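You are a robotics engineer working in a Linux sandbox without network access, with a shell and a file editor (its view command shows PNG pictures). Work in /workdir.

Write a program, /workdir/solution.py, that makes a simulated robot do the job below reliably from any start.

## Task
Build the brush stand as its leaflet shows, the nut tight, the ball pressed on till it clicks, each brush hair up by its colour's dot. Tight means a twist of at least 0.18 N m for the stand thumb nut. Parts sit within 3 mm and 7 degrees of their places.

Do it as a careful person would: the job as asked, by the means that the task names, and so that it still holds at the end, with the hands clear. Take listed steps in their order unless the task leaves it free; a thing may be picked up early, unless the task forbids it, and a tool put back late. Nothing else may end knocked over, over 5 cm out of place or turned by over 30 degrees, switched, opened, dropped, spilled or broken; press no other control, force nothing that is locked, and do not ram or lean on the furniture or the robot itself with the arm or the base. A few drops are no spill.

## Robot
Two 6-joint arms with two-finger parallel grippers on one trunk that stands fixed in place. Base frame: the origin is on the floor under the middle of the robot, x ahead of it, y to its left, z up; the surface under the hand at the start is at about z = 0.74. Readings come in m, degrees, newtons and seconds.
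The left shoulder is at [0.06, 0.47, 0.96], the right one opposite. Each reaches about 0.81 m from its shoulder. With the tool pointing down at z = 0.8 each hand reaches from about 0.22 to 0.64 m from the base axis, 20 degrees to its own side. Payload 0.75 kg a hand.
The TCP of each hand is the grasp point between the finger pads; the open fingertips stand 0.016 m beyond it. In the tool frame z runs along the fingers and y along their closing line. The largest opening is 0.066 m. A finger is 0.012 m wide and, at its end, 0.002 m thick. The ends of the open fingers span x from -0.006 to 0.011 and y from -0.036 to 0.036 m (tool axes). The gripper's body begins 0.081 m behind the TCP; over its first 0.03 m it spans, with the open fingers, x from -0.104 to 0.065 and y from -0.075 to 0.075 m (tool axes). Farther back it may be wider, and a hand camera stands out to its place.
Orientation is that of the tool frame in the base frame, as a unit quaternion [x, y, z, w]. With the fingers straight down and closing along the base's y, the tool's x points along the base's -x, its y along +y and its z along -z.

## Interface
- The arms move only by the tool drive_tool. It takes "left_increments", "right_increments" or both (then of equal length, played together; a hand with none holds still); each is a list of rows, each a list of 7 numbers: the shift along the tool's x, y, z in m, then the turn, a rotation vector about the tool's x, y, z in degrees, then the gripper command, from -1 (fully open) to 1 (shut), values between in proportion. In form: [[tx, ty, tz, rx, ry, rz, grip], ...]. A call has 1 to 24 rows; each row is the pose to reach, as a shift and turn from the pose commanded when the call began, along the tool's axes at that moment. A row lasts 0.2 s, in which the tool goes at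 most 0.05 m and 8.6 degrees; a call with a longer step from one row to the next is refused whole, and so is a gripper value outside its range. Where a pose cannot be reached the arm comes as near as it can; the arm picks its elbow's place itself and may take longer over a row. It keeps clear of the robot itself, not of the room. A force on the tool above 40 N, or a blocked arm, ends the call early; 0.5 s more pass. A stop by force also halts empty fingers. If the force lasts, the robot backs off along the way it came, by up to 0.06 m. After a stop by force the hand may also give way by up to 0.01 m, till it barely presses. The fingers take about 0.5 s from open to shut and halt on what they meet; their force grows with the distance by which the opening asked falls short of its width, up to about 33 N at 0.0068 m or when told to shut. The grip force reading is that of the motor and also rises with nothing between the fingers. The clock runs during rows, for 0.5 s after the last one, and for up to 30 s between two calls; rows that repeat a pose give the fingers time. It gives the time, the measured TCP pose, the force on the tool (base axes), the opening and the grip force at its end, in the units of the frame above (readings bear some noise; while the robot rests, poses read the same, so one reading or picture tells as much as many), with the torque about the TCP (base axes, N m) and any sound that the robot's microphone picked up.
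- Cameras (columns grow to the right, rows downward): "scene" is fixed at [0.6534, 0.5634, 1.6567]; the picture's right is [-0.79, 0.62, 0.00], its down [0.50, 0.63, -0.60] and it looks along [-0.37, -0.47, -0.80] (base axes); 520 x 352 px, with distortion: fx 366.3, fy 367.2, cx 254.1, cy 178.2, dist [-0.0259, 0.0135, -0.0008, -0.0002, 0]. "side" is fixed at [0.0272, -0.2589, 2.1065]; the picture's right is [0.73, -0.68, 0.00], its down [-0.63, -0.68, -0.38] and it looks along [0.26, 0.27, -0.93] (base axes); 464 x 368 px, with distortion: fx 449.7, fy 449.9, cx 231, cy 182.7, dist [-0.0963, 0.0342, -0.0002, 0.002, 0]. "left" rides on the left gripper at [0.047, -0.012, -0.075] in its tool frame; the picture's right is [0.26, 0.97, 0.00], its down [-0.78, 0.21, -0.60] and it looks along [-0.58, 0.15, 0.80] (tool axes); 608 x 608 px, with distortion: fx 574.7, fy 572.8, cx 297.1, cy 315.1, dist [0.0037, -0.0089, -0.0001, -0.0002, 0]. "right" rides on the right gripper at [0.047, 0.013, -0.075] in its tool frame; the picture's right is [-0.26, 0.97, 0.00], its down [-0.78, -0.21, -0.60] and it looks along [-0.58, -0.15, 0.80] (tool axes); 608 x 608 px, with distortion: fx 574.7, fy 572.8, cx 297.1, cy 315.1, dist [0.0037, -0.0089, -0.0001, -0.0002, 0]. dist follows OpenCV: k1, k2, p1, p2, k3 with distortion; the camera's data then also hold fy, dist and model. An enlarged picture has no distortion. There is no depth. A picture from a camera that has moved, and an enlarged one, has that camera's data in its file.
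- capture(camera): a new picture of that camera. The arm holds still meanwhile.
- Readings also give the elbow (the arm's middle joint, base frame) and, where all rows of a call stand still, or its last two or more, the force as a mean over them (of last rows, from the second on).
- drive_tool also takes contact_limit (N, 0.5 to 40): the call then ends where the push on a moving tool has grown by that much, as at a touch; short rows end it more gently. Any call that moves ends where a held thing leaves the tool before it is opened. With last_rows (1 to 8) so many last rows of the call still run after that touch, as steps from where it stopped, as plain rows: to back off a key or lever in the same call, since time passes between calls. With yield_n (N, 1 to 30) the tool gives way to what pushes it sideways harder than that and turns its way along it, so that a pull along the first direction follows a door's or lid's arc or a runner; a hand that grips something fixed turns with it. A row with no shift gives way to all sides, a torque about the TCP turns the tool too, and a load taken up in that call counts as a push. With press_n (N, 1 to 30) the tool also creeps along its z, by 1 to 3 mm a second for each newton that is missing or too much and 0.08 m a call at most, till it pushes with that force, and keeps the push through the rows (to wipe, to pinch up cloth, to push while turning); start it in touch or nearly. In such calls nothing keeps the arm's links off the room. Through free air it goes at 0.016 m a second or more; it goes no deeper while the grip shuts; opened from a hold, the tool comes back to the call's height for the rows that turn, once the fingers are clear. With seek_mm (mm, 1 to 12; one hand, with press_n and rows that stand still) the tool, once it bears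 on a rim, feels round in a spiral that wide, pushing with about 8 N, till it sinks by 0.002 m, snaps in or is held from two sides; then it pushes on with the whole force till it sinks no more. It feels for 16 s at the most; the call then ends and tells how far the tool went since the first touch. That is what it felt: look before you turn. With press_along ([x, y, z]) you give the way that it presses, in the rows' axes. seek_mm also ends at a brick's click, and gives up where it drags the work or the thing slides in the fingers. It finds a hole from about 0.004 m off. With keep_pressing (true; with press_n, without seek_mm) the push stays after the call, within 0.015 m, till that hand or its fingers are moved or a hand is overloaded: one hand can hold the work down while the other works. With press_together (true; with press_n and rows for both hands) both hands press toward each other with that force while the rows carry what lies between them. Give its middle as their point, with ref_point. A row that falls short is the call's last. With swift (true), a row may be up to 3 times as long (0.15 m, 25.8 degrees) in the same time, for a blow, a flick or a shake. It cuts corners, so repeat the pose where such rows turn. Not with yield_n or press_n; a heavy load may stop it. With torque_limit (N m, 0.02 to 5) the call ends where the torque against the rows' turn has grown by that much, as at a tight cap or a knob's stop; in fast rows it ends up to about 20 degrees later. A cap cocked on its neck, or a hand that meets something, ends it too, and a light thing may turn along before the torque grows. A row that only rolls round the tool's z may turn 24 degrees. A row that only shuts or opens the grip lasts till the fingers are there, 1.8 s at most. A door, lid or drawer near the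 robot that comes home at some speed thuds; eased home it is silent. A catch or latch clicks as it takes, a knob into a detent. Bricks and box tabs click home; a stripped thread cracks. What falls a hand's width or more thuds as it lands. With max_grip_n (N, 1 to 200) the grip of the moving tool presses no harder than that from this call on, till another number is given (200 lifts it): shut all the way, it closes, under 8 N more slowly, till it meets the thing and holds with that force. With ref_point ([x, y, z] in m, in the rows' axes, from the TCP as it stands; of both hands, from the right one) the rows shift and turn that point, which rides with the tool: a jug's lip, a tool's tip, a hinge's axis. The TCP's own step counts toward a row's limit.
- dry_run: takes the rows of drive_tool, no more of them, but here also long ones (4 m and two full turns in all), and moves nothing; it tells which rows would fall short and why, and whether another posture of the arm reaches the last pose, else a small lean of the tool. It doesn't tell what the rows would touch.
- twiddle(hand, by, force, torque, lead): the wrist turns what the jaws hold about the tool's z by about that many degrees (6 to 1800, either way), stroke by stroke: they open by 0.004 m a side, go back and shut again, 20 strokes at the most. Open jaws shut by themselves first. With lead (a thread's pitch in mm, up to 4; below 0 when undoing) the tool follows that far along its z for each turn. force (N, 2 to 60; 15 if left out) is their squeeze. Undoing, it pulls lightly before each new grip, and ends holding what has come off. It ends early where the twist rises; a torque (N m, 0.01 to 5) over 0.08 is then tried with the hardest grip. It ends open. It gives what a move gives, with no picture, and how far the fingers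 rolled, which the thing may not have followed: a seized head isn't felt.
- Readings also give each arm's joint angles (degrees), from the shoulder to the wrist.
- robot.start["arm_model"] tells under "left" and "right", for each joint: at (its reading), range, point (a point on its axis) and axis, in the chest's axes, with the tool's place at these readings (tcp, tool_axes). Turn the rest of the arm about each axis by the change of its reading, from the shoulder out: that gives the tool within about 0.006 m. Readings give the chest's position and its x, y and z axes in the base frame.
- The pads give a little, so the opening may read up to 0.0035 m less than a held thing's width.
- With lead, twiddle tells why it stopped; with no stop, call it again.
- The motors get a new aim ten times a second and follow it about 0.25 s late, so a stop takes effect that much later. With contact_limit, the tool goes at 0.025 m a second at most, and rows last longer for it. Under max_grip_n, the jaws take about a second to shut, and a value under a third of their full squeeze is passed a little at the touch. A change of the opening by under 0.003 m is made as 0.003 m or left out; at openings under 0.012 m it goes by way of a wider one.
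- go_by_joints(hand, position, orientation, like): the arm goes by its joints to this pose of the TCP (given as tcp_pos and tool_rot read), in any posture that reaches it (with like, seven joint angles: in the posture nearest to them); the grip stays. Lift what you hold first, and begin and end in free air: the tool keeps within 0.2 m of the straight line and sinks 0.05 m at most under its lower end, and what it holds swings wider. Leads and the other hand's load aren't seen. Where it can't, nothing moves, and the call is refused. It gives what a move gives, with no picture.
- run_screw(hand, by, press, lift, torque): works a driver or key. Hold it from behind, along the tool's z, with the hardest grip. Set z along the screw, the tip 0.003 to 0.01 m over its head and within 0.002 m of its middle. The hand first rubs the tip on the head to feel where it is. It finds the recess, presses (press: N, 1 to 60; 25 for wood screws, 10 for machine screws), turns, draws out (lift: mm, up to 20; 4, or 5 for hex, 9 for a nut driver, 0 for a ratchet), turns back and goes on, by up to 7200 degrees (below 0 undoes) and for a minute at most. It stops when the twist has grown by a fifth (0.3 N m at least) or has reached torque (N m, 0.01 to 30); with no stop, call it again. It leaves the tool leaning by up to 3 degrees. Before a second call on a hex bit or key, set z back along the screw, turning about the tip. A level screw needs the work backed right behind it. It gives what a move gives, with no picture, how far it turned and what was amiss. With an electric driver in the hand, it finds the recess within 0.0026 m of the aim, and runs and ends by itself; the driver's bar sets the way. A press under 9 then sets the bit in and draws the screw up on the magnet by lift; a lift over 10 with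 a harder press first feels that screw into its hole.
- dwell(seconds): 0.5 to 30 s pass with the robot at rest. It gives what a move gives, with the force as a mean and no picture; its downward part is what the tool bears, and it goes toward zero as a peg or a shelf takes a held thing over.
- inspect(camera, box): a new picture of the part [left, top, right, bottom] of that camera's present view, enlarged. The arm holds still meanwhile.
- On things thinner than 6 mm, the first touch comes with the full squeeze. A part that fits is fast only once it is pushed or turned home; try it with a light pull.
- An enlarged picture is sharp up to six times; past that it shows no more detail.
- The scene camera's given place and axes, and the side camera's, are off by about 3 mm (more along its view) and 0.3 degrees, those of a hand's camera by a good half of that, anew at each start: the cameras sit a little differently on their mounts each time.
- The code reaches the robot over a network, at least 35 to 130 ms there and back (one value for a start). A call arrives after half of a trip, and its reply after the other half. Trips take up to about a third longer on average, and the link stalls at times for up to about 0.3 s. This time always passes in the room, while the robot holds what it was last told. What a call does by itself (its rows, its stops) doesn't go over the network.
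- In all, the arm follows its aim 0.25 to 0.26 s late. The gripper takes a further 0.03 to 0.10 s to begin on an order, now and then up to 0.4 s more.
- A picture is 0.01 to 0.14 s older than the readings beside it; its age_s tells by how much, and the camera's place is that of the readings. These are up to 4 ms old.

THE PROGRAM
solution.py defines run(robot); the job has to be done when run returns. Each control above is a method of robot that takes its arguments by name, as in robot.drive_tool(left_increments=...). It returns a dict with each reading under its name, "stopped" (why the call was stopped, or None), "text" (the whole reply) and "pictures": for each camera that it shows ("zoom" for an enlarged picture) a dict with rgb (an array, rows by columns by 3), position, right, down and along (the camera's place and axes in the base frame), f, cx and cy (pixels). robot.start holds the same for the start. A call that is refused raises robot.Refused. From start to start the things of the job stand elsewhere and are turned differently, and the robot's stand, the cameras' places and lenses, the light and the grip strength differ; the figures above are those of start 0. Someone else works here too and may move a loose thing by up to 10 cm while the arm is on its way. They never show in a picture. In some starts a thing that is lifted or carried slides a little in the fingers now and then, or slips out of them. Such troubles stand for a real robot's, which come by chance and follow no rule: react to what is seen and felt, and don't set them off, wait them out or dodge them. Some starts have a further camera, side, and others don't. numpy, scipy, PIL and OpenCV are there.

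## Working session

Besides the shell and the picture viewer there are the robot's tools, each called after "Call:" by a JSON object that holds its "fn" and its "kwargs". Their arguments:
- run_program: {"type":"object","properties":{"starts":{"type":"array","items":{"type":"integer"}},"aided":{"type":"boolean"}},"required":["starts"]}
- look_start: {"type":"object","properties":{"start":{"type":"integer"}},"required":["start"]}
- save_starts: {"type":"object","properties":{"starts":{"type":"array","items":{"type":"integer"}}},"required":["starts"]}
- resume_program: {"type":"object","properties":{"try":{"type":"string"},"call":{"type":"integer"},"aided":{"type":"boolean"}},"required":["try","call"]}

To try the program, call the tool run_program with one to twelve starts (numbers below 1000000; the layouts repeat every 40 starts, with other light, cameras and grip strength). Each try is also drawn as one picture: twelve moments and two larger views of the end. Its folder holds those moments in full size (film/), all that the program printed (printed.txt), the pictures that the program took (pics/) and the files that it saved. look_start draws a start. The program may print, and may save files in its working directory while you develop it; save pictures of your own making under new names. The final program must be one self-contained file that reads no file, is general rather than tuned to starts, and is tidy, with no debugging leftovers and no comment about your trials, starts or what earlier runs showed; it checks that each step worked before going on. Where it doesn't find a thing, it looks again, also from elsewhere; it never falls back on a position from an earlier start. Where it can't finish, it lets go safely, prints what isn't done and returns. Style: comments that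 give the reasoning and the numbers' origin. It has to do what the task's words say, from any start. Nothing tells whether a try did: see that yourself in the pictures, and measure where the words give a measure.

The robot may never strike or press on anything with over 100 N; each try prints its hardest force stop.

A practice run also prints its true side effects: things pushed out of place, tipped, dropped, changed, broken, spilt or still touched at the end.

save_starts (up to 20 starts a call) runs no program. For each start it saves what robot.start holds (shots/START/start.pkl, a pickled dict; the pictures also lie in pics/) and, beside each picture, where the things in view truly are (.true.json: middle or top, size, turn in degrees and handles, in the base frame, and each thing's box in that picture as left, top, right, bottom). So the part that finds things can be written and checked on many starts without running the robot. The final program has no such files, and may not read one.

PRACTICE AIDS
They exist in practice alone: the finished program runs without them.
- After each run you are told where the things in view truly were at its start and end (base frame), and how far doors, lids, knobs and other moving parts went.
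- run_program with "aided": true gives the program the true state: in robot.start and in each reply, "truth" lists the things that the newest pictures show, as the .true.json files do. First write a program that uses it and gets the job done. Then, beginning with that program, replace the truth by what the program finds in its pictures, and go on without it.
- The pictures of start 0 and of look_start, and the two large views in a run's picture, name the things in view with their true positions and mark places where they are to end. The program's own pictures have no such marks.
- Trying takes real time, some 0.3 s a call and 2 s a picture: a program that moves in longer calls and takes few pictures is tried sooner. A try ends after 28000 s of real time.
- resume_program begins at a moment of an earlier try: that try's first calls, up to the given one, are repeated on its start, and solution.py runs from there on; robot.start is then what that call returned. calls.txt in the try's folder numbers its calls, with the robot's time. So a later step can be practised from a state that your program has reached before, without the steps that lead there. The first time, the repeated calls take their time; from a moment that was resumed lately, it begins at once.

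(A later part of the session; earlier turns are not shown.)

```bash
cd /workdir && cat src/d_vision.py src/e_arm.py
```

```text
# ---------------------------------------------------------------------------
# Pictures, and fitting shapes to their edges
# ---------------------------------------------------------------------------

def camera_pose(picture):
    axes = np.c_[picture["right"], picture["down"], picture["along"]]
    return pose(Rotation.from_matrix(axes).as_matrix(), picture["position"])


def finger_corners(opening, sense, height):
    """The corners of one finger's cross-section at this height along the tool's z.

    The tip is centred 2.7 mm off the TCP and the finger flares by 0.3 mm per
    mm behind it, as its outline in the hand cameras shows.
    """
    back = FINGER_TIP - height
    half = 5.6 * MM + 0.3 * back
    inner, outer = opening / 2 + 0.02 * back, opening / 2 + 2.7 * MM + 0.31 * back
    return np.array([(FINGER_MIDDLE + x, sense * y, height)
                     for x, y in ((-half, inner), (half, inner), (half, outer), (-half, outer))])


class View:
    """A hand camera's picture with its calibrated pose.

    The lens distorts by about a tenth of a pixel, so it is taken as a pinhole.
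    """

    def __init__(self, picture, arm):
        self.rgb = np.ascontiguousarray(picture["rgb"], np.uint8)
        self.focal = np.array([picture["f"], picture.get("fy") or picture["f"]])
        self.centre = np.array([picture["cx"], picture["cy"]])
        self.arm, self.joints, self.opening = arm, arm.joints, arm.opening
        self.reported = camera_pose(picture) @ inverse(arm.mount)
        self.grains, self.tones = {}, None
        self.relocate()

    def relocate(self):
        """Take up the arm's latest calibration and blank out its fingers."""
        self.frame = self.arm.corrected(self.reported, self.joints) @ self.arm.true_mount
        self.eye = self.frame[:3, 3]
        self.free = np.zeros(self.rgb.shape[:2], np.uint8)
        self.free[4:-4, 4:-4] = 1
        self.blank_fingers(self.frame @ inverse(self.arm.true_mount), self.opening)

    def blank_fingers(self, tool, opening):
        band = int(2 * self.arm.mount_doubt * self.scale(tool[:3, 3])) + 1
        for sense in (-1, 1):
            corners = np.vstack([finger_corners(opening, sense, z) for z in (FINGER_TIP, -55 * MM)])
            hull = cv2.convexHull(self.pixels(apply(tool, corners)).astype(np.int32))
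            cv2.fillPoly(self.free, [hull], 0)
            cv2.polylines(self.free, [hull], True, 0, min(band, 100))

    def pixels(self, points):
        local = (points - self.eye) @ self.frame[:3, :3]
        return self.centre + self.focal * local[..., :2] / np.maximum(local[..., 2:], 1e-3)

    def rays(self, pixels):
        flat = (np.asarray(pixels, float) - self.centre) / self.focal
        return unit(np.concatenate([flat, np.ones_like(flat[..., :1])], -1) @ self.frame[:3, :3].T)

    def at_height(self, pixels, height):
        rays = self.rays(pixels)
        return self.eye + rays * (height - self.eye[2]) / np.minimum(rays[..., 2:], -1e-3)

    def scale(self, point):
        """Pixels per metre at this point."""
        return self.focal[0] / max(float((point - self.eye) @ self.frame[:3, 2]), 1e-3)

    def shows(self, pixels):
        return self.at(self.free, pixels) > 0

    def sees(self, points, others):
        """Which points are in the picture and not hidden by those other things."""
        shown = self.shows(self.pixels(points))
        rays = unit(points - self.eye)
        for other in others:
            towards = other.middle - self.eye
            if ((rays @ towards) ** 2 > towards @ towards - other.shape.size ** 2).any():
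                back = inverse(other.frame)
                shown &= ~other.shape.hides(apply(back, points), apply(back, self.eye))
        return shown

    def colours(self, pixels):
        return sample(self.rgb, pixels)

    def balance(self, board):
        """Take out colour cast and exposure, with the board as a grey card: its commonest colour."""
        pixels = self.pixels(apply(board, grid(BOARD_SIDES, 20 * MM).reshape(-1, 3)))
        colours = self.colours(pixels[self.shows(pixels)])
        alike = cdist(colours, colours) < 22
        if len(colours) > 60 and alike.sum(1).max() > 0.35 * len(colours):
            self.arm.gains = BOARD_GREY / np.maximum(colours[alike[alike.sum(1).argmax()]].mean(0), 1)
        self.tones = hsv(cv2.blur(self.rgb, (3, 3)) * np.float32(self.arm.gains))

    def painted(self, paint, pixels=None):
        """Whether the balanced picture shows this paint, at these pixels or at all of them."""
        hue, saturation, value = np.moveaxis(self.tones if pixels is None else self.at(self.tones, pixels), -1, 0)
        middle, spread, palest, fullest, darkest, brightest = PAINTS[paint]
        return ((abs(wrap(hue - middle, 360)) <= spread) & (palest <= saturation) & (saturation <= fullest)
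                & (darkest <= value) & (value <= brightest))

    def at(self, image, pixels):
        limit = np.array(image.shape[1::-1]) - 1
        column, row = np.moveaxis(np.clip(pixels + 0.5, 0, limit).astype(int), -1, 0)
        return image[row, column]

    def edge_directions(self, shrink):
        """At each pixel of the shrunk picture, twice its edge's angle as a complex number up to 1 long."""
        if shrink not in self.grains:
            small, free = (cv2.resize(image.astype(np.float32), None, fx=1 / shrink, fy=1 / shrink,
                                      interpolation=cv2.INTER_AREA) for image in (self.rgb, self.free))
            slopes = (cv2.Sobel(small, -1, 1, 0) + 1j * cv2.Sobel(small, -1, 0, 1)) / 8
            # Faint and strong edges count alike, once well above the grain.
            field = (slopes ** 2).sum(2) / ((abs(slopes) ** 2).sum(2) + 6.0 ** 2) * (free > 0.9)
            self.grains[shrink] = gaussian_filter(field.astype(np.complex64), 0.7)
        return self.grains[shrink]

    def outline(self, shape, frame, others=()):
        """The shape's visible edge points: in space, in the picture, and their normals there."""
        points, tangents, shown = shape.outline(apply(inverse(frame), self.eye))
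        points, tangents = apply(frame, points[shown]), tangents[shown] @ frame[:3, :3].T
        pixels = self.pixels(points)
        shown = self.sees(points, others)
        along = unit(self.pixels(points + 0.1 * MM * tangents) - pixels)
        return points[shown], pixels[shown], np.c_[-along[shown, 1], along[shown, 0]]


def hsv(rgb):
    """Hue in degrees, saturation and value from 0 to 1, for colours in the last axis."""
    rgb = np.asarray(rgb, np.float32)
    return cv2.cvtColor(rgb.reshape(1, -1, 3) / 255, cv2.COLOR_RGB2HSV).reshape(rgb.shape)


def sample(image, pixels):
    """The image's values between its pixels."""
    limit = np.array(image.shape[1::-1]) - 1.001
    pixels = np.clip(pixels, 0, limit)
    whole = pixels.astype(int)
    x, y = whole[..., 0], whole[..., 1]
    u, v = (pixels - whole)[..., :1], (pixels - whole)[..., 1:]
    return ((image[y, x] * (1 - u) + image[y, x + 1] * u) * (1 - v)
            + (image[y + 1, x] * (1 - u) + image[y + 1, x + 1] * u) * v)


def edge_offsets(view, pixels, normals, reach):
    """How far along its normal each point finds an edge, and how clear that is (0 to 1)."""
    steps = np.arange(-reach - 2, reach + 3)
    across = pixels[:, None] + steps[:, None] * normals[:, None]
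    tangents = np.c_[normals[:, 1], -normals[:, 0]][:, None]
    profile = sum(view.colours(across + shift * tangents) for shift in (-1.3, 0, 1.3)) / 3
    slope = np.linalg.norm(profile[:, 2:] - profile[:, :-2], axis=2) / 2
    before, here, after = slope[:, :-2], slope[:, 1:-1], slope[:, 2:]
    # Grain makes slopes of up to about 2 levels a pixel; a ripple beside a
    # far stronger edge is the camera's sharpening.
    peak = (here >= before) & (here > after) & (here > 2.0) & view.shows(across[:, 2:-2])
    peak &= here > 0.35 * cv2.dilate(slope, np.ones((1, 7)))[:, 1:-1]
    clearness = peak * here / (here + 6.0)
    best = np.argmax(clearness * np.exp(-0.5 * (steps[2:-2] / (0.8 * reach)) ** 2), axis=1)
    before, here, after, clearness = (a[np.arange(len(best)), best] for a in (before, here, after, clearness))
    return best - reach + 0.5 * (after - before) / np.maximum(2 * here - before - after, 1e-6), clearness


def match(shape, frame, view, reach, others=(), normal=None):
    """Slide a guess by up to reach to where its outline best matches the picture: (score, frame).

    It slides in the plane with this normal, or else across the line of sight.
    """
    middle = apply(frame, shape.middle)
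    _, pixels, normals = view.outline(shape, frame, others)
    # About 25 pixels to the radius forgive a guess that is a few per cent or degrees out.
    shrink = max(1, round(view.scale(middle) * min(max(shape.radius, 10 * MM), 22 * MM) / 25))
    field = view.edge_directions(shrink)
    steps = int(min(reach * view.scale(middle) / shrink, 70)) + 1
    scores = np.zeros((2 * steps + 1,) * 2)
    padded = np.pad(field, steps + 1)
    for (x, y), phase in zip(((pixels + 0.5) / shrink).astype(int) + 1, (normals[:, 0] - 1j * normals[:, 1]) ** 2):
        scores += (padded[y:y + 2 * steps + 1, x:x + 2 * steps + 1] * phase).real
    offset = (np.array(np.unravel_index(scores.argmax(), scores.shape)[::-1]) - steps) * shrink
    ray = view.rays(view.pixels(middle) + offset)
    normal = ray if normal is None else normal
    moved = view.eye + ray * ((middle - view.eye) @ normal) / (ray @ normal)
    return scores.max() / max(len(pixels), 40), shifted(frame, moved - middle)


class Fit:
    """A shape's pose fitted to the edges in one or more views.

    doubt is the guess's standard deviation: three shifts and three turns
    along the given axes, about the given pivot in the shape. support tells
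    what share of the visible outline lies on an edge.
    """

    def __init__(self, shape, guess, views, doubt, others=(), axes=None, pivot=None, reach=6):
        pivot = shape.middle if pivot is None else pivot
        spin = np.kron(np.eye(2), np.eye(3) if axes is None else axes)
        prior = spin @ np.diag(np.asarray(doubt, float) ** -2) @ spin.T
        start = here = guess @ pose(position=pivot)
        for width in (reach, reach, 0.7 * reach, 0.5 * reach, 0.35 * reach, 2, 2, 2):
            width = max(2, round(width))
            slopes, offsets, clearness = self.measure(shape, here, pivot, views, others, width)
            moved, step = difference(here, start), np.zeros(6)
            for tolerance in (0.7 * width, 0.45 * width, 0.3 * width):
                misses = offsets - slopes @ step
                # An edge point is good to about half a pixel.
                weights = clearness / (1 + (misses / tolerance) ** 2) ** 2 / 0.5 ** 2
                self.information = slopes.T @ (slopes * weights[:, None]) + prior
                step = np.linalg.solve(self.information, slopes.T @ (weights * offsets) - prior @ moved)
            here = nudged(here, step)
        self.frame = here @ pose(position=-pivot)
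        self.count = len(offsets)
        self.hits = float((np.minimum(2 * clearness, 1) * (abs(offsets - slopes @ step) < 1.0)).sum())
        self.support = self.hits / max(self.count, 20)

    @staticmethod
    def measure(shape, here, pivot, views, others, width):
        rows = [(np.zeros((0, 6)), np.zeros(0), np.zeros(0))]
        for view in views:
            points, pixels, normals = view.outline(shape, here @ pose(position=-pivot), others)
            if len(points):
                depth = (points - view.eye) @ view.frame[:3, 2]
                local = np.c_[normals * view.focal, -(normals * (pixels - view.centre)).sum(1)] / depth[:, None]
                slope = local @ view.frame[:3, :3].T
                offsets, clearness = edge_offsets(view, pixels, normals, width)
                rows.append((np.c_[slope, np.cross(points - here[:3, 3], slope)],
                             np.where(clearness > 0, offsets, 0), clearness))
        return (np.concatenate(column) for column in zip(*rows))


# ---------------------------------------------------------------------------
# One arm: where it truly is, and moving it there without touching anything
# ---------------------------------------------------------------------------

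# How far the readings may be out, as standard deviations: six joint zeros, the
# shoulder's place (3) and lean (2), the camera's place (3) and turn (3) on the hand.
ERROR_SIZES = np.r_[[0.4 * DEG] * 3, [2 * DEG] * 3, [4 * MM] * 3, [0.5 * DEG] * 2, [1.5 * MM] * 3, [0.15 * DEG] * 3]
# A joint rests off its command by a sag per N m of weight, and stops short of
# it by a friction band (both from commands against readings in free air).
SAG = np.array([0, 0.165, 0.1, 0.75, 0.3, 0.7]) * DEG
BAND = np.array([0.08, 0.3, 0.3, 0.16, 0.19, 0.18]) * DEG
BAND_PER_LOAD = np.array([0, 0.065, 0.03, 0, 0, 0]) * DEG
STRAIGHT_WRIST = 12 * DEG


class Trouble(Exception):
    """A step did not work; it may be tried again."""


@functools.lru_cache(maxsize=None)
def hand_balls(opening_mm, sign):
    """The hand as balls (x, y, z, radius) in the tool's frame, from pictures of it by the other hand."""
    balls = [(x, y, -86, 17) for x in (-11, 7) for y in range(-64, 65, 16)]
    balls += [(0, 0, -115, 36), (0, 0, -150, 32), (0, 0, -180, 32), (0, 0, -205, 32)]
    balls += [(-38, 0, -114, 15), (-68, 0, -120, 28), (-90, 0, -112, 28)]
    balls += [(35, -8 * sign, -90, 9), (54, -13 * sign, -82, 14)]
    balls += [(x, sense * (opening_mm / 2 + 14), -64, 14) for x in (-13, 3, 19) for sense in (-1, 1)]
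    balls = list(np.array(balls) * MM)
    for sense, height in itertools.product((-1, 1), (16, 13, 9, 5, 0, -5, -11, -17, -24, -31, -39, -47, -55)):
        corners = finger_corners(opening_mm * MM, sense, height * MM)
        for start, end in zip(corners, np.roll(corners, 1, axis=0)):
            count = math.ceil(norm(end - start) / (7 * MM))
            balls += [(*point, 0) for point in np.linspace(start, end, count, endpoint=False)]
    return np.array(balls)


def gap(balls, things):
    """The least distance from these balls to those things."""
    least = 1.0
    for thing in things:
        local = (balls[:, :3] - thing.frame[:3, 3]) @ thing.frame[:3, :3]
        near = ((local - thing.shape.middle) ** 2).sum(1) < (thing.shape.size + balls[:, 3] + min(least, 0.03)) ** 2
        if near.any():
            least = min(least, (thing.shape.distance(local[near]) - balls[near, 3]).min())
    return least


class Arm:
    def __init__(self, robot, side, obstacles):
        self.robot, self.side, self.obstacles = robot, side, obstacles
        self.sign = 1 if side == "left" else -1
        self.senses = np.array([-self.sign, 1, 1, -self.sign, 1, -self.sign])
        start = robot.start
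        self.shoulder = np.round(np.add(start["chest position"], start["arm_model"][side]["point"][1]), 3)
        self.set_errors(np.zeros(len(ERROR_SIZES)))
        self.read(start)
        self.mount = inverse(self.reported) @ camera_pose(start["pictures"][side])
        self.mount_doubt = 4 * MM
        self.gains = np.ones(3)
        self.other = None
        self.grip = -1.0
        self.load, self.in_hand = None, None
        self.command, self.aim, self.trend = self.joints, self.joints, np.zeros(6)
        self.command_known = False

    # -- where the arm is

    def read(self, reply):
        self.reported = pose(Rotation.from_quat(reply[f"{self.side}_tool_rot"]).as_matrix(),
                             reply[f"{self.side}_tcp_pos"])
        self.joints = np.delete(reply[f"{self.side}_joint angles"], 2) * DEG * self.senses
        self.opening = reply[f"{self.side}_grip_width"]
        self.force = np.array(reply[f"{self.side}_wrist_force"])
        self.moment = np.array(reply[f"{self.side}_moment"])
        self.heard = str(reply.get("heard"))
        self.reply = reply

    def set_errors(self, errors):
        self.errors = errors
        self.base = pose(turn([*errors[9:11], 0]), self.shoulder + errors[6:9])

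    def nominal(self, joints):
        return shifted(links(joints)[0], self.shoulder)

    def forward(self, joints):
        return self.base @ links(joints + self.errors[:6])[0]

    def corrected(self, reported, joints):
        """The true pose for a reported one; the pose reading is finer than the joints'."""
        return self.forward(joints) @ inverse(self.nominal(joints)) @ reported

    @property
    def tool(self):
        return self.corrected(self.reported, self.joints)

    @property
    def true_mount(self):
        return nudged(self.mount, self.errors[11:])

    # -- planning

    def solutions(self, tool):
        return [joints - self.errors[:6] for joints in postures(inverse(self.base) @ tool)]

    def reach(self, tool, near=None):
        """The posture for a pose, nearest to near or else least twisted; None if there is none."""
        near = np.zeros(6) if near is None else near
        return min(self.solutions(tool), key=lambda joints: abs(joints - near).sum(), default=None)

    def straight(self, joints, goal, step=5 * MM):
        """Postures along the straight way from these joints to a pose; None if the arm can't follow it."""
        start = self.forward(joints)
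        move = difference(goal, start)
        count = max(1, math.ceil(max(norm(move[:3]), 0.1 * norm(move[3:])) / step))
        path = [joints]
        for k in range(1, count + 1):
            path.append(self.reach(nudged(start, move * k / count), path[-1]))
            # A jump means that the wrist flips or passes its straight, singular posture.
            if path[-1] is None or abs(path[-1] - path[-2]).max() > 4 * DEG + 1.2 * DEG * step / MM:
                return None
        return path[1:]

    def arc(self, joints, centre, angle):
        """Postures that turn the tool about the upright through centre, as far as the arm can follow."""
        start, path = self.forward(joints), [joints]
        for part in np.linspace(0, angle, math.ceil(abs(angle) / (6 * DEG)) + 1)[1:]:
            step = self.straight(path[-1], pose(about_z(part), centre) @ shifted(start, -centre), 15 * MM)
            if step is None:
                break
            path += step
        return path[1:]

    def looking(self, target, distance, azimuth, tilt, roll=0.0, row=-0.22):
        """The pose that shows the target in the upper part of the picture, clear of the fingers."""
        rotation = tool_axes(azimuth, tilt, roll)
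        return pose(rotation, target - rotation @ apply(self.mount, distance * unit(np.array([0, row, 1.0]))))

    def balls(self, joints, opening=None, carried=None):
        """Arm, hand and what it carries (a shape and its pose in the hand) as balls in the room."""
        tool, elbow, wrist, _ = links(joints + self.errors[:6])
        hand = hand_balls(round((self.opening if opening is None else opening) / MM), self.sign)
        if carried:
            hand = np.vstack([hand, np.pad(apply(carried[1], carried[0].skin), ((0, 0), (0, 1)))])
        limbs = np.vstack([np.linspace(0 * elbow, elbow, 6), np.linspace(elbow, wrist, 10)])
        points = apply(self.base, np.vstack([apply(tool, hand[:, :3]), limbs]))
        return np.c_[points, np.r_[hand[:, 3], [0.045] * 6, [0.032] * 10]]

    def bulk(self, joints):
        return Thing(f"{self.side} arm", Cluster(self.balls(joints, carried=self.carried)), np.eye(4))

    def surroundings(self):
        """All that the arm must keep off, the other arm included."""
        return self.obstacles() + [self.other.bulk(self.other.joints)]

    @property
    def carried(self):
        return (self.load.shape, self.in_hand) if self.load else None

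    def route(self, goal):
        """Corners of a free way to a posture: direct, or with the shoulder raised, or by chance corners."""
        things, start = self.surroundings(), self.joints

        def room(joints):
            return gap(self.balls(joints, carried=self.carried), things)

        ends = [(self.forward(joints), room(joints)) for joints in (start, goal)]

        @functools.lru_cache(maxsize=None)
        def free(a, b):
            a, b = np.array(a), np.array(b)
            count = 2 + int(abs(b - a) @ (0.6, 0.6, 0.45, 0.2, 0.22, 0.12) / 0.015)
            for joints in np.linspace(a, b, count)[np.argsort(np.arange(count) % 5, kind="stable")]:
                # Lagging joints stray by a centimetre, so keep 2 cm, but less where an end is that tight.
                tool = self.forward(joints)
                need = min(0.02, *(there - MM + 0.15 * norm(tool[:3, 3] - end[:3, 3]) for end, there in ends))
                if room(joints) < need:
                    return False
            return True

        lifts = [np.array(lift) * DEG for lift in ((0, 0, 0, 0, 0, 0), (0, -7, 0, 0, 0, 0), (0, -14, 8, 0, 0, 0),
                                                   (0, -22, 4, 0, 0, 0), (0, -38, 18, 0, 0, 0))]
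        ways = [[start + lifts[a], goal + lifts[b]] for a, b in sorted(itertools.product(range(5), repeat=2), key=sum)]
        chance = np.random.default_rng(0)
        for first, last in ways * 8:
            ways.append([first, (first + last) / 2 + lifts[2] + chance.normal(0, 20 * DEG, 6), last])
        for way in ways:
            corners = [start, *(np.clip(joints, LOWEST, HIGHEST) for joints in way), goal]
            if all(free(tuple(a), tuple(b)) for a, b in zip(corners, corners[1:])):
                return corners[1:]
        raise Trouble(f"no free way for the {self.side} arm")

    # -- moving

    def jump(self, goal):
        """Go to a near posture by the joints. Unlike rows, this needs no knowledge of the last command."""
        joints = goal - SAG * gravity_torques(goal)
        tool = self.nominal(joints)
        self.command, self.aim = joints, goal
        return self.obeyed(self.robot.go_by_joints(
            hand=self.side, position=tool[:3, 3].tolist(), orientation=Rotation.from_matrix(tool[:3, :3]).as_quat().tolist(),
            like=np.insert(joints * self.senses / DEG, 2, 0).tolist()))

    def obeyed(self, reply):
        """Take in a move's reply. If it stopped, fell short or took another posture, the command is unknown."""
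        self.read(reply)
        self.command_known = not (reply["stopped"] or "out of reach" in reply["text"]
                                  or abs(self.joints - self.command).max() > 20 * DEG)
        if not self.command_known:
            self.command = self.aim = self.joints
        return self.command_known

    def follow(self, path, pace=1.0, rest=2, push=0.0, **options):
        """Drive through these postures, leading each joint by its sag and friction. False if stopped."""
        commands = [self.command]
        for joints in path:
            step = joints - self.aim
            self.trend = np.where(abs(step) > 0.02 * DEG, np.sign(step), self.trend)
            self.aim = joints
            load = gravity_torques(joints, push)
            goal = joints - SAG * load + self.trend * (BAND + BAND_PER_LOAD * abs(load))
            commands += self.rows_between(commands[-1], goal, pace)
        return self.send(commands[1:] + commands[-1:] * rest, **options)

    def rows_between(self, start, goal, pace):
        """A joint move cut into rows that keep under a row's 0.05 m and 8.6 degrees."""
        count = 1
        while True:
            rows = np.linspace(start, goal, count + 1)
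            poses = [self.nominal(joints) for joints in rows]
            steps = np.linalg.norm(np.reshape([difference(a, b) for a, b in zip(poses, poses[1:])], (-1, 2, 3)), axis=2)
            excess = max(*steps.max(0) / (0.04, 8 * DEG), abs(goal - start).max() / count / (14 * DEG)) / pace
            if excess <= 1:
                return list(rows[1:])
            count = math.ceil(count * excess)

    def send(self, commands, **options):
        for begin in range(0, len(commands), 24):
            batch = commands[begin:begin + 24]
            back = inverse(self.nominal(self.command))
            steps = [back @ self.nominal(joints) for joints in batch]
            rows = [[*step[:3, 3].tolist(), *(turn_vector(step) / DEG).tolist(), self.grip] for step in steps]
            self.command = batch[-1]
            if not self.obeyed(self.robot.drive_tool(**{f"{self.side}_increments": rows}, **options)):
                return False
        return True

    def travel(self, goal):
        """Go to a posture through free air."""
        if not self.command_known:
            self.jump(self.joints)
        corners = self.route(goal)
        pitches = [joints[4] for joints in (self.aim, *corners)]
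        if min(pitches) > STRAIGHT_WRIST or max(pitches) < -STRAIGHT_WRIST:
            arrived = self.follow(corners, pace=0.8)
        else:
            # Poses don't tell which way a nearly straight wrist is to bend, so that stretch goes by the joints.
            stops = np.vstack([np.linspace(a, b, math.ceil(abs(b - a).max() / (40 * DEG)) + 1)[1:]
                               for a, b in zip([self.aim, *corners], corners)])
            arrived = all(self.follow([stop], pace=0.8, rest=0)
                          if min(abs(stop[4]), np.sign(stop[4]) * self.aim[4]) > STRAIGHT_WRIST else self.jump(stop)
                          for stop in stops)
        if not arrived:
            raise Trouble(f"the {self.side} arm was stopped on its way")

    def slide(self, goal, step=5 * MM, **options):
        """Go straight to a pose, a step to a row. False if stopped."""
        path = self.straight(self.aim, goal, step)
        if path is None:
            raise Trouble(f"the {self.side} arm can't go straight there")
        return self.follow(path, **options)

    @property
    def aimed(self):
        return self.forward(self.aim)

    def move_to(self, goal, step=5 * MM, **options):
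        """Slide to a pose, allowing for the amount by which the tool now misses its aim."""
        return self.slide(nudged(goal, difference(self.aimed, self.tool)), step, **options)

    def move_by(self, shift, step=5 * MM, **options):
        return self.slide(shifted(self.aimed, shift), step, **options)

    def home_in(self, goal, tolerance=0.45 * MM):
        """Bring the load to a pose from above.

        Each arrival scatters by half a millimetre, and friction spoils small corrections.
        So it arrives anew, always from the same side, until one arrival is good.
        """
        aim = goal @ inverse(self.in_hand)
        run_up = 12 * MM * Z + 4 * MM * np.cross(Z, unit(goal[:3, 3] - self.shoulder))
        for attempt in range(1, 11):
            self.slide(shifted(aim, run_up), 7 * MM, rest=0)
            self.slide(aim, 3 * MM, rest=0)
            here = self.tool @ self.in_hand
            miss = difference(goal, here)
            say('  hover miss', miss * 1e3)
            if norm(miss[:2]) < tolerance and abs(miss[2]) < 1.5 * MM and norm(miss[3:]) < 0.8 * DEG:
                return
            aim = nudged(here, miss * max(1 / attempt, 0.4)) @ inverse(here) @ aim

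    def wiggle(self, radius):
        """Once round a small level circle, which frees the joints' friction and a part on a chamfer."""
        ring = [shifted(self.aimed, shift) for shift in circle(0 * Z, radius, 8)[0]]
        return self.follow([joints for goal in ring if (joints := self.reach(goal, self.aim)) is not None] + [self.aim])

    def park(self):
        """Draw back in front of the own shoulder, out of the other arm's way."""
        self.travel(self.reach(pose(tool_axes(0, 0), self.shoulder + (0.2, 0, 0.12))))

    def open(self, width=WIDEST):
        self.grip = float(1 - 2 * width / WIDEST)
        self.send([self.command] * 2)

    def shut(self, force=200):
        self.grip = 1.0
        self.send([self.command] * 4, max_grip_n=force)

    # -- looking

    def look(self):
        return View(self.robot.capture(camera=self.side)["pictures"][self.side], self)

    def look_closely(self, point, radius):
        """An enlarged picture of a ball of this radius about the point."""
        picture = self.robot.start["pictures"][self.side]
        width = picture["rgb"].shape[1]
        local = apply(inverse(self.tool @ self.true_mount), point)
        scale = picture["f"] / max(local[2], 0.02)
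        # Six times is as much as the camera resolves.
        half = int(np.clip(radius * scale, width / 12, width / 2))
        x, y = np.clip(local[:2] * scale + (picture["cx"], picture["cy"]), half, width - half).astype(int).tolist()
        reply = self.robot.inspect(camera=self.side, box=[x - half, y - half, x + half, y + half])
        return View(reply["pictures"]["zoom"], self)
```

```bash
cd /workdir && cat src/f_kit.py src/g_finding.py src/h_planning.py
```

```text
# ---------------------------------------------------------------------------
# The kit. Sizes are in mm, measured in enlarged pictures from several sides.
# ---------------------------------------------------------------------------

TABLE = 0.740
MAT = TABLE + 12 * MM
ROD_TOP = 146 * MM
POST_SHOULDER = 115 * MM
PITCH = 1 * MM
HOLE_RING = 40 * MM
RACK_HEIGHT = 35 * MM
# The sockets' floor is 3 mm above the underside of their disc, which sits at 44 mm.
SOCKET_FLOOR = 47 * MM
GUIDE_TOP = 107 * MM
BOARD_SIDES = (0.33, 0.80)
BOARD_GREY = np.array([128.0, 135.0, 133.0])
# The leaflet is an A3 tent card whose face leans back by 35 degrees.
LEAFLET_SIDES = (0.297, 0.42)
LEAFLET_LEAN = 35 * DEG

# The dots, anticlockwise from above as on the leaflet.
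COLOURS = ("white", "black", "purple", "blue", "green", "yellow", "orange", "red")
# A paint is: hue and its spread (degrees), least and most saturation, least and most value.
PAINTS = {
    "white": (0, 180, 0.0, 0.14, 0.64, 2.0),
    "black": (0, 180, 0.0, 0.50, 0.0, 0.33),
    "purple": (270, 22, 0.35, 1.0, 0.15, 2.0),
    "blue": (222, 22, 0.40, 1.0, 0.15, 2.0),
    "green": (125, 30, 0.35, 1.0, 0.15, 2.0),
    "yellow": (52, 11, 0.58, 1.0, 0.35, 2.0),
    "orange": (26, 12, 0.66, 1.0, 0.45, 2.0),
    "red": (0, 12, 0.50, 1.0, 0.28, 2.0),
    "brown": (22, 11, 0.22, 0.64, 0.12, 0.62),
    "brass": (45, 14, 0.45, 1.0, 0.20, 2.0),
    "wood": (48, 26, 0.16, 0.60, 0.45, 2.0),
    "grey": (0, 180, 0.0, 0.16, 0.3, 2.0),
}


class Part(Thing):
    """A loose part.

    width is its diameter where it is gripped, and floor the height in it down
    to which the fingertips go. slants are the angles between the fingers and
    its axis at which it can be fitted, best first. rests are the leans of its
    axis at which it comes to rest. A reversible part fits either way up, and a
    keyed one has a square hole.
    """

    def __init__(self, name, shape, paint, width, floor, slants, rests=(0,), reversible=False, keyed=False):
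        super().__init__(name, shape, paint=paint)
        self.width, self.floor = width * MM, floor * MM
        self.slants, self.rests = slants, np.array(rests) * DEG
        self.reversible, self.keyed = reversible, keyed
        self.coat = shape.skin
        self.slender = shape.height > 10 * shape.radius
        self.seat = None
        self.fitted = False

    def either_way(self):
        """Its pose and, if it is reversible, the same with the other end taken as its top."""
        return [self.frame] + [self.frame @ pose(about_y(math.pi), self.shape.height * Z)] * self.reversible


def foot_shape():
    # The white dot is a mere outline and the rim is rounded, so neither gives a clear edge.
    dots = station_circles(65 * MM, 14.2 * MM, 6.9 * MM, 24)[1:]
    post = [line(a, b, 24) for a, b in zip(square(5 * MM, 14 * MM), square(5 * MM, POST_SHOULDER))]
    return Turned([(0, 0), (76, 0), (76, 14), (4.9, 14), (4.9, 115), (2.9, 118), (2.9, 145), (2, 146), (0, 146)],
                  dots + post, slice(5, None))


def hubbed(rim, height, marks=()):
    """A dish or disc round the hub that they all have, with its square hole."""
    profile = [(5, 0), *rim, (12.5, rim[-1][1]), (12.5, height), (5, height)]
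    return Turned(profile, square_edges(5.25 * MM, height * MM) + list(marks), slice(1, -1))


def tube(outer, inner, height):
    return Turned([(inner, 0), (outer, 0), (outer, height), (inner, height)])


def ball_shape():
    """It is turned in six bands, and can rest on each; its hole is in the flat one."""
    marks = [circle(0 * Z, 7 * MM, 30), circle(0 * Z, 4.3 * MM, 20), circle(1.2 * MM * Z, 3.2 * MM, 20)]
    return Turned([(0, 9), (3.2, 9), (3.2, 1.2), (4.3, 0), (7, 0), (10.5, 4), (12, 10), (10.5, 16), (6.5, 20.5), (0, 22)],
                  marks, smooth=True)


def brush_shape(ferrule):
    """All handles taper alike; the ferrule starts where the length of the hair leaves room."""
    return Turned([(0, 0), (2.0, 0.5), (3.4, 35), (4.2, 60), (4.7, 82), (5.0, 104), (4.8, ferrule - 20),
                   (3.7, ferrule), (3.7, 175), (0, 190)], sharp=slice(0, 8))


def furniture():
    """The table, and the robot's own deck with the 25 mm by which the robot keeps clear of it."""
    return [Thing("table", Block((1.0, 1.6, 0.1)), pose(position=(0.7, 0, TABLE - 0.05)), close=True),
            Thing("deck", Block((0.4, 1.3, 0.1)), pose(position=(-0.01, 0, 0.808)))]


def board_fixtures(board):
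    """The board, given the middle of its top, and what is fixed on it."""
    blocks = [("far rack", (30, 210, 35), (30, -256)), ("near rack", (30, 210, 35), (-60, -256)),
              ("washer's rest", (32, 7, 8), (-110, 45)), ("peg", (14, 14, 12), (45, 135))]
    things = [Thing(name, Block(np.array(sides) * MM), board @ pose(position=np.r_[place, sides[2] / 2] * MM), paint="wood")
              for name, sides, place in blocks]
    return things + [Thing("board", Block((*BOARD_SIDES, 0.04)), shifted(board, -0.02 * Z), close=True)]


def rack_holes(board):
    return apply(board, [(x * MM, (-256 + 55 * k) * MM, 0) for x in (30, -60) for k in (-1.5, -0.5, 0.5, 1.5)])


def stack_parts():
    """What goes on the post, in the leaflet's order, each seated on the one before."""
    nut = Turned([(3.35, 0), (7.5, 0), (7.5, 5), (13, 5), (13, 13), (12, 14), (3.35, 14)])
    parts = [
        Part("drip dish", hubbed([(54, 0), (56, 8), (53.5, 8), (51, 3)], 16),
             "white", 25, 5.5, (50, 55, 45), keyed=True),
        Part("short sleeve", tube(11.5, 7.55, 14), "black", 23, 3, (48, 55, 42), (0, 90, 35), reversible=True),
        Part("socket disc", hubbed([(50, 0), (50, 11)], 23, station_circles(HOLE_RING, 11 * MM, 5.15 * MM)),
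             "wood", 25, 13.5, (32, 25, 40, 50), keyed=True),
        Part("long sleeve", tube(11.5, 7.55, 34), "black", 23, 16, (25, 15, 35, 45, 55), (0, 90, 35), reversible=True),
        Part("guide disc", hubbed([(50, 0), (50, 5.2), (49.3, 6)], 18, station_circles(HOLE_RING, 6 * MM, 5.7 * MM)),
             "brown", 25, 8.5, (25, 15, 35, 45, 55), keyed=True),
        Part("washer", tube(11, 3.5, 3), "red", 22, -1, (10, 18, 26, 35), reversible=True),
        Part("thumb nut", nut, "brass", 26, 2, (18, 26, 35, 45), (0, 42, 90, 180)),
        Part("ball", ball_shape(), "brown", 24, 3, (10, 18, 26, 35, 45), (0, 49, 76, 104, 132, 167)),
    ]
    height = 14 * MM
    for part in parts:
        part.seat = pose(position=height * Z)
        height += part.shape.height
    return parts


def brush_parts():
    ferrules = dict(white=137, black=134.5, purple=142, blue=145.5, green=139.5, yellow=144, orange=148, red=151.5)
    brushes = [Part(f"{colour} brush", brush_shape(ferrules[colour]), colour, 10, 108, (45, 35, 55, 65, 78, 88))
               for colour in COLOURS]
    for index, brush in enumerate(brushes):
        brush.seat = pose(position=station(index, HOLE_RING, SOCKET_FLOOR))
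        brush.coat = brush.coat[brush.coat[:, 2] < (ferrules[COLOURS[index]] + 1) * MM]
    return brushes


# ---------------------------------------------------------------------------
# Finding things
# ---------------------------------------------------------------------------

CELL = 2.5 * MM


def find_dots(view):
    """The coloured dots that show on white ground: (place on the foot, pixel)."""
    least = view.rgb.min(2)
    ground = cv2.morphologyEx(least, cv2.MORPH_CLOSE, np.ones((51, 51)))
    spots = ((least < 0.68 * ground) & (view.free > 0)).astype(np.uint8)
    dots = []
    for outline in cv2.findContours(spots, cv2.RETR_LIST, cv2.CHAIN_APPROX_NONE)[0]:
        if len(outline) < 16:
            continue
        centre, sides, _ = cv2.fitEllipse(outline)
        size = max(sides) / view.scale(view.at_height(centre, MAT + 14 * MM))
        if not 9 * MM < size < 18 * MM or cv2.contourArea(outline) < 0.92 * math.pi * sides[0] * sides[1] / 4:
            continue
        white = np.median(view.colours(centre + 1.4 * (outline[:, 0] - centre)), axis=0)
        hue, saturation, _ = hsv(255 * view.colours(np.array(centre)) / np.maximum(white, 1))
        if hsv(white)[1] < 0.42:
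            index = 1 if saturation < 0.25 else min(range(2, 8), key=lambda k: abs(wrap(hue - PAINTS[COLOURS[k]][0], 360)))
            dots.append((station(index, 65 * MM, 14 * MM), centre))
    return dots


def find_foot(shape, view):
    """A fit of the foot in one view, begun from its dots; or None."""
    dots = find_dots(view)
    if len(dots) < 4:
        return None
    places, pixels = (np.array(column) for column in zip(*dots))
    seen = view.at_height(pixels, MAT + 14 * MM)
    guesses = []
    for a, b in itertools.combinations(range(len(dots)), 2):
        rotation = about_z(heading(seen[a] - seen[b]) - heading(places[a] - places[b]))
        frame = pose(rotation, (seen[a] + seen[b] - rotation @ (places[a] + places[b])) / 2)
        guesses.append((frame, np.linalg.norm(apply(frame, places) - seen, axis=1) < 14 * MM))
    frame, good = max(guesses, key=lambda guess: guess[1].sum())
    if good.sum() < 4:
        return None
    doubt = np.array([0.03] * 3 + [3 * DEG] * 3)

    def misfit(step):
        return np.r_[(view.pixels(apply(nudged(frame, step * doubt), places[good])) - pixels[good]).ravel(), step]

    fit = Fit(shape, nudged(frame, least_squares(misfit, np.zeros(6)).x * doubt), [view], doubt, pivot=0 * Z, reach=4)
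    return fit if fit.support > 0.55 else None


class Sighting:
    """The foot as one picture shows it, for calibrating that picture's arm."""

    def __init__(self, view, fit):
        self.view, self.frame = view, fit.frame
        self.from_camera = inverse(view.frame) @ fit.frame
        lever = np.eye(6)
        lever[:3, 3:] = np.cross(np.eye(3), fit.frame[:3, 3] - view.eye).T
        # Readings are steady to 0.1 mm and about a milliradian.
        noise = lever @ np.diag([0.12 * MM] * 3 + [0.0007] * 3) ** 2 @ lever.T
        self.weight = np.linalg.inv(np.linalg.cholesky(np.linalg.inv(fit.information) + noise))

    def misfit(self, foot):
        arm = self.view.arm
        seen = arm.corrected(self.view.reported, self.view.joints) @ arm.true_mount @ self.from_camera
        return self.weight @ difference(seen, foot)


def calibrate(arms, sightings):
    """Set the arms' errors so that all sightings agree on one level foot: (its pose, each one's misfit)."""
    def foot(values):
        return pose(about_z(values[2]), (values[0], values[1], MAT))

    def misfit(values):
        for arm, errors in zip(arms, values[3:].reshape(len(arms), -1)):
            arm.set_errors(errors * ERROR_SIZES)
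        return np.concatenate([values[3:]] + [sighting.misfit(foot(values)) for sighting in sightings])

    last = sightings[-1].frame
    guess = np.concatenate([last[:2, 3], [heading(last[:, 0])]] + [arm.errors / ERROR_SIZES for arm in arms])
    values = least_squares(misfit, guess, method="lm", xtol=1e-4).x
    return foot(values), np.linalg.norm(misfit(values)[len(values) - 3:].reshape(-1, 6), axis=1)


def votes(views, paint, points):
    """In what share of the views that show them these points have that paint."""
    shown, painted = np.zeros((2, *points.shape[:-1]), np.float32)
    for view in views:
        pixels = view.pixels(points)
        shown += (here := view.shows(pixels))
        painted[here] += view.painted(paint, pixels[here])
    return painted / (shown + 0.3)


def find_patch(views, paint, cells, pattern, yaws):
    """The level pose in which a pattern (weights for points about its origin) best matches the paint."""
    shares, patch = votes(views, paint, cells), grid((0.7, 1.0), CELL)
    found = []
    for yaw in yaws:
        scores = cv2.filter2D(shares, -1, np.float32(pattern(patch @ about_z(yaw))), borderType=cv2.BORDER_CONSTANT)
        found.append((scores.max(), pose(about_z(yaw), cells.reshape(-1, 3)[scores.argmax()])))
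    return max(found, key=first)[1]


def find_board(views, guess):
    """The middle of the board's top: a grey rectangle with wood all round it."""
    def pattern(points):
        beyond = (abs(points[..., :2]) - np.divide(BOARD_SIDES, 2)).max(-1)
        return np.clip(-beyond / CELL, -1, 1) * (abs(beyond) < 0.02)

    return find_patch(views, "grey", guess[:3, 3] + grid((0.6, 1.1), CELL), pattern,
                      heading(guess[:, 0]) + np.arange(-20, 20, 0.5) * DEG)


def find_leaflet(views, board):
    """The leaflet's face, from its lower edge: the line behind the board where the table turns white."""
    def pattern(points):
        beyond = np.maximum(-points[..., 0], abs(points[..., 1]) - LEAFLET_SIDES[1] / 2)
        return np.clip(-beyond / CELL, -1, 1) * (abs(beyond) < 0.02) * (points[..., 0] < 0.03)

    cells = apply(board, (0.31, 0, TABLE - MAT)) + grid((0.3, 1.1), CELL)
    edge = find_patch(views, "white", cells, pattern, np.arange(-40, 40) * DEG)
    return Thing("leaflet", Block((*LEAFLET_SIDES, 0.02)),
                 edge @ pose(about_y(LEAFLET_LEAN - math.pi / 2)) @ pose(position=(LEAFLET_SIDES[0] / 2, 0, -0.01)))


def ground(points, things):
    """These points, dropped onto whatever level thing is under them."""
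    heights = [thing.frame[2, 3] + thing.shape.top(apply(inverse(thing.frame), points))
               for thing in things if thing.axis[2] > 0.99]
    return points + (np.max(heights, axis=0, initial=TABLE) - points[..., 2])[..., None] * Z


def taken_up(points, things):
    """Which points lie in or within 2 mm of one of the things."""
    near = np.zeros(points.shape[:-1], bool)
    for thing in things:
        near |= thing.shape.distance(apply(inverse(thing.frame), points)) < 2 * MM
    return near


def clearest(views, points, others):
    """The views in the order of how fully and from how near they show these points."""
    return sorted(views, key=lambda view: norm(view.eye - points[0]) - view.sees(points, others).mean())


def resting(shape, rotation, spot):
    """The pose of a shape so turned that lies with its middle over this spot."""
    frame = pose(rotation, spot) @ pose(position=-shape.middle)
    return shifted(frame, (spot[2] - apply(frame, shape.skin)[:, 2].min()) * Z)


def rest_turns(part, step):
    """The ways in which a part may be turned when at rest."""
    for lean in part.rests:
        span = 90 if part.keyed else 1 if lean % math.pi == 0 else 180 if part.reversible and lean > 1 else 360
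        for azimuth in range(0, span, step):
            yield about_z(azimuth * DEG) @ about_y(lean)


def likeness(part, frame, views, others):
    """How well a pose explains the views that show it, by paint and by edges: from 0 to about 1."""
    scores = []
    for view in clearest(views, apply(frame, part.coat[::len(part.coat) // 20]), others)[:8]:
        hull = cv2.convexHull(np.float32(view.pixels(apply(frame, part.coat))), returnPoints=False)[:, 0]
        rim = around(part.coat[hull], 60)[0]
        core = rim * Z if part.slender else part.shape.middle
        seen = view.sees(apply(frame, core + 0.7 * (rim - core)), others)
        if seen.mean() > (0.25 if part.slender else 0.6):
            inner, outer, outside = (view.painted(part.paint, view.pixels(apply(frame, core + share * (rim - core))))
                                     [seen].mean() for share in (0.5, 0.8, 1.8 if part.slender else 1.3))
            edges = 2 * match(part.shape, frame, view, 2 * MM, others)[0]
            scores.append(edges * (0.3 + 0.35 * (inner + outer)) * (1 - 0.5 * outside))
    return sum(scores) / (len(scores) + 0.4)


def find_compact(part, views, cells, others):
    """Guesses of a part's pose on these cells of the ground: where its paint shows, its outline is tried."""
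    def tries(spot, view, step):
        return sorted((match(shape, resting(shape, rotation, spot), view, 0.8 * shape.size, others, Z)
                       for rotation in rest_turns(part, step if shape.mesh is None else 360)), key=first, reverse=True)

    shape, spots = part.shape, []
    shares = votes(views, part.paint, cells + shape.middle)
    shares[taken_up(cells, [thing for thing in others if thing.paint == part.paint])] *= 0.3
    # A patch counts for less where its paint goes on all round it.
    size = 2 * round(0.7 * shape.radius / CELL) + 1
    density = cv2.blur(shares, (size, size)) - 0.7 * cv2.blur(shares, (3 * size, 3 * size))
    while (best := density.max()) > 0.22 and len(spots) < (120 if part.keyed else 12):
        row, column = divmod(int(density.argmax()), density.shape[1])
        cv2.circle(density, (column, row), round(shape.size / CELL), 0, -1)
        spot = cells[row, column]
        clear = clearest(views, circle(spot + shape.middle, 1.5 * shape.radius, 8)[0], others)
        spots.append((tries(spot, clear[0], 45)[0][0] * (1 + best), spot, clear))
    for _, spot, clear in sorted(spots, key=first, reverse=True)[:4]:
        for _, guess in tries(spot, clear[0], 15)[:2]:
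            yield Fit(shape, guess, [view for view in clear if view.arm is clear[0].arm][:3],
                      [6 * MM] * 3 + [8 * DEG] * 3, others).frame


def streak_ends(paint, views):
    """Pairs of points between which a rod of this paint may run.

    A streak in a view spans a plane, and two such planes cut in a line.
    """
    streaks = []
    for view in views:
        for outline in cv2.findContours(view.painted(paint) * view.free, cv2.RETR_LIST, cv2.CHAIN_APPROX_SIMPLE)[0]:
            centre, (width, length), angle = cv2.minAreaRect(outline)
            if width > length:
                width, length, angle = length, width, angle + 90
            if length > max(25, 2.5 * width) and width > 4:
                ends = view.rays(centre + np.outer((-0.5, 0.5), length * level((angle + 90) * DEG)[:2]))
                streaks.append([view.eye, unit(np.cross(*ends)), *ends])
    streaks = np.reshape(streaks, (-1, 4, 3))
    eyes, normals, rays = streaks[:, 0], streaks[:, 1], streaks[:, 2:]
    a, b = np.nonzero(abs(normals @ normals.T) < 0.97)
    ranges = ((eyes[b] - eyes[a]) * normals[b]).sum(1)[:, None] / ((rays[a] * normals[b, None]).sum(2) + 1e-9)
    ends = (eyes[a, None] + ranges[..., None] * rays[a])[((0.05 < ranges) & (ranges < 0.8)).all(1)]
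    return np.vstack([ends, ends[:, ::-1]])


def find_slender(part, views, holes, others):
    """Guesses of a brush's pose: standing in one of the holes, or with its ferrule at the end of a streak."""
    length = part.coat[:, 2].max()
    ends = np.vstack([holes[:, None] + (0 * Z, length * Z), streak_ends(part.paint, views)])
    axes = unit(ends[:, 1] - ends[:, 0])
    tips = ends[:, 1] - length * axes
    points = tips[:, None] + np.linspace(0.25, 0.97, 10)[:, None] * length * axes[:, None]
    scores = np.zeros(len(tips))
    for view in views:
        aside = 9 * MM * unit(np.cross(axes[:, None], points - view.eye))
        on, left, right = (view.painted(part.paint, view.pixels(points + sense * aside)) for sense in (0, -1, 1))
        scores += (view.shows(view.pixels(points)) * np.where(on, ~(left | right), -0.2)).sum(1)
    scores[(points[..., 2].min(1) < TABLE - 5 * MM) | (taken_up(points, others).mean(1) > 0.5)] = 0
    for among in (len(holes), None, None, None):
        if scores[best := scores[:among].argmax()] > 0:
            scores[np.linalg.norm(points - points[best], axis=2).max(1) < 8 * MM] = 0
            tip, axis = tips[best], axes[best]
            misses = np.linalg.norm(np.cross(holes - tip, axis), axis=1)
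            if abs(axis[2]) > 0.99 and misses.min() < 10 * MM:
                axis = axis * np.sign(axis[2])
                tip = tip + axis * ((holes[misses.argmin()] - tip) @ axis)
            yield Fit(part.shape, pose(swing(Z, axis), tip), clearest(views, points[best], others)[:8],
                      [2 * MM] * 3 + [2 * DEG] * 3, others, reach=4).frame


def find_parts(parts, views, cells, holes, others):
    """Give those of the parts that the views show their poses: the surest first, and no two in one place."""
    cells, candidates = ground(cells, others), []
    for part in parts:
        frames = find_slender(part, views, holes, others) if part.slender else find_compact(part, views, cells, others)
        candidates += [(likeness(part, frame, views, others), part, frame) for frame in frames]
    for score, part, frame in sorted(candidates, key=first, reverse=True):
        cand(score, part, frame)
        rivals = [thing for thing in (*others, *parts) if isinstance(thing, Part) and thing.frame is not None]
        if score > 0.4 and part.frame is None and taken_up(apply(frame, part.coat), rivals).mean() < 0.55:
            part.frame = frame


# ---------------------------------------------------------------------------
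# Choosing an arm and a grip that suit both ends of a move
# ---------------------------------------------------------------------------

# The pads pinch a part's axis 6 mm behind the fingertips.
PINCH = np.array([FINGER_MIDDLE, 0, FINGER_TIP - 6 * MM])
# From this far back along the fingers the camera sees a part above the fingertips.
BACK_OFF = 45 * MM


def holding(part, azimuth, slant):
    """The tool's pose in the frame of a part that it holds, a fingertip's lower corner at the part's floor."""
    height = part.floor + 6 * MM * abs(math.cos(slant)) + 5.6 * MM * abs(math.sin(slant))
    return pose(tool_axes(azimuth, slant), height * Z) @ pose(position=-PINCH)


def behind(tool, distance):
    return tool @ pose(position=-distance * Z)


def strain(path):
    """How unfit postures are for fine work: near full stretch, wrist nearly straight, or much twisted."""
    path = np.array(path)
    return (max(0, 3 - path[:, 2].min() / (20 * DEG)) + max(0, 2.5 - abs(path[:, 4]).min() / (10 * DEG))
            + 0.15 * abs(path[:, 3]).max() + 0.1 * abs(path[:, 5]).max())


class Stance:
    """A posture that holds a part at rest, with the ways from there upward and back along the fingers."""

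    def __init__(self, arm, part, frame, azimuth, slant, joints, up, back, things):
        self.arm, self.part, self.frame, self.azimuth, self.slant = arm, part, frame, azimuth, slant
        self.hold = holding(part, azimuth * DEG, slant * DEG)
        self.joints, self.above, self.behind = joints, up[-1], back[-1]
        self.path, self.things = [joints, *back, *up], things
        self.strain = strain(self.path)
        self.opening = None

    def crowding(self):
        """The cost of the best opening for the fingers here, which it also sets; infinite if none fits."""
        if gap(self.arm.balls(self.joints, self.part.width), self.things) < 1 * MM:
            return math.inf
        close = [thing for thing in self.things if thing.close] + [Thing("itself", self.part.shape, self.frame)]
        strangers = [thing for thing in self.things if not thing.close]
        least = math.inf
        for play, cost in ((14 * MM, 0), (7 * MM, 0.7)):
            room = 12 * MM
            for joints in self.path:
                balls = self.arm.balls(joints, self.part.width + play)
                room = min(room, gap(balls, strangers)) if gap(balls, close) > 1 * MM else 0
                if room < 2 * MM:
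                    break
            else:
                if (cost := cost + 3 * (1 - room / (12 * MM))) < least:
                    least, self.opening = cost, self.part.width + play
            if least <= 0.7:
                break
        return least


def stances(arms, part, frames, slants, lift):
    """All stances within reach for a part in one of these poses. Azimuths and slants are whole degrees."""
    found, things = [], [thing for thing in arms[0].obstacles() if thing is not part]
    for frame, slant, azimuth in itertools.product(frames, slants, range(0, 360, 10)):
        tool = frame @ holding(part, azimuth * DEG, slant * DEG)
        for arm in arms if tool[2, 2] < 0.05 else ():
            for joints in arm.solutions(tool):
                up = arm.straight(joints, shifted(tool, lift * Z), 15 * MM)
                if up and (back := arm.straight(joints, behind(tool, BACK_OFF), 15 * MM)):
                    found.append(Stance(arm, part, frame, azimuth, slant, joints, up, back, things))
    return found


def best_move(starts, ends):
    """The best two stances, one of each, that have the same grip; None if there are none."""
    pairs, alike = [], collections.defaultdict(list)
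    for end in ends:
        alike[end.arm, end.slant].append(end)
    for start in starts:
        for end in alike[start.arm, start.slant]:
            if not start.part.keyed or (start.azimuth - end.azimuth) % 90 == 0:
                pairs.append((0.03 * abs(end.slant - end.part.slants[0]) + 0.5 * start.strain + end.strain, start, end))
    least, best = math.inf, None
    for cost, start, end in sorted(pairs, key=first):
        if cost < least and cost + end.crowding < least and cost + end.crowding + start.crowding < least:
            least, best = cost + end.crowding + start.crowding, (start, end)
    return best


def vantage(arm, points, things, wish, distances=(0.17, 0.22, 0.28, 0.36)):
    """A posture from which the camera sees these points past the things; None if there is none.

    wish gives the cost of a direction of view.
    """
    target, options = np.mean(points, axis=0), []
    for distance, azimuth, tilt in itertools.product(distances, range(-75, 76, 15), (-15, 0, 15, 30, 42)):
        tool = arm.looking(target, distance, heading(target - arm.shoulder) + azimuth * DEG, tilt * DEG)
        if (joints := arm.reach(tool)) is not None:
            eye = (tool @ arm.mount)[:3, 3]
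            options.append((wish(unit(target - eye)) + 3 * distance + 0.05 * abs(joints - arm.joints).sum(), joints, eye))
    least, best = math.inf, None
    for cost, joints, eye in sorted(options, key=lambda option: option[0]):
        if cost < least:
            sights = [np.pad(np.linspace(point, eye, 60)[3:], ((0, 0), (0, 1))) for point in points]
            cost += 3 * np.mean([gap(sight, things) < 2 * MM for sight in sights])
            if cost < least and gap(arm.balls(joints), things) > 20 * MM:
                least, best = cost, joints
    return best
```

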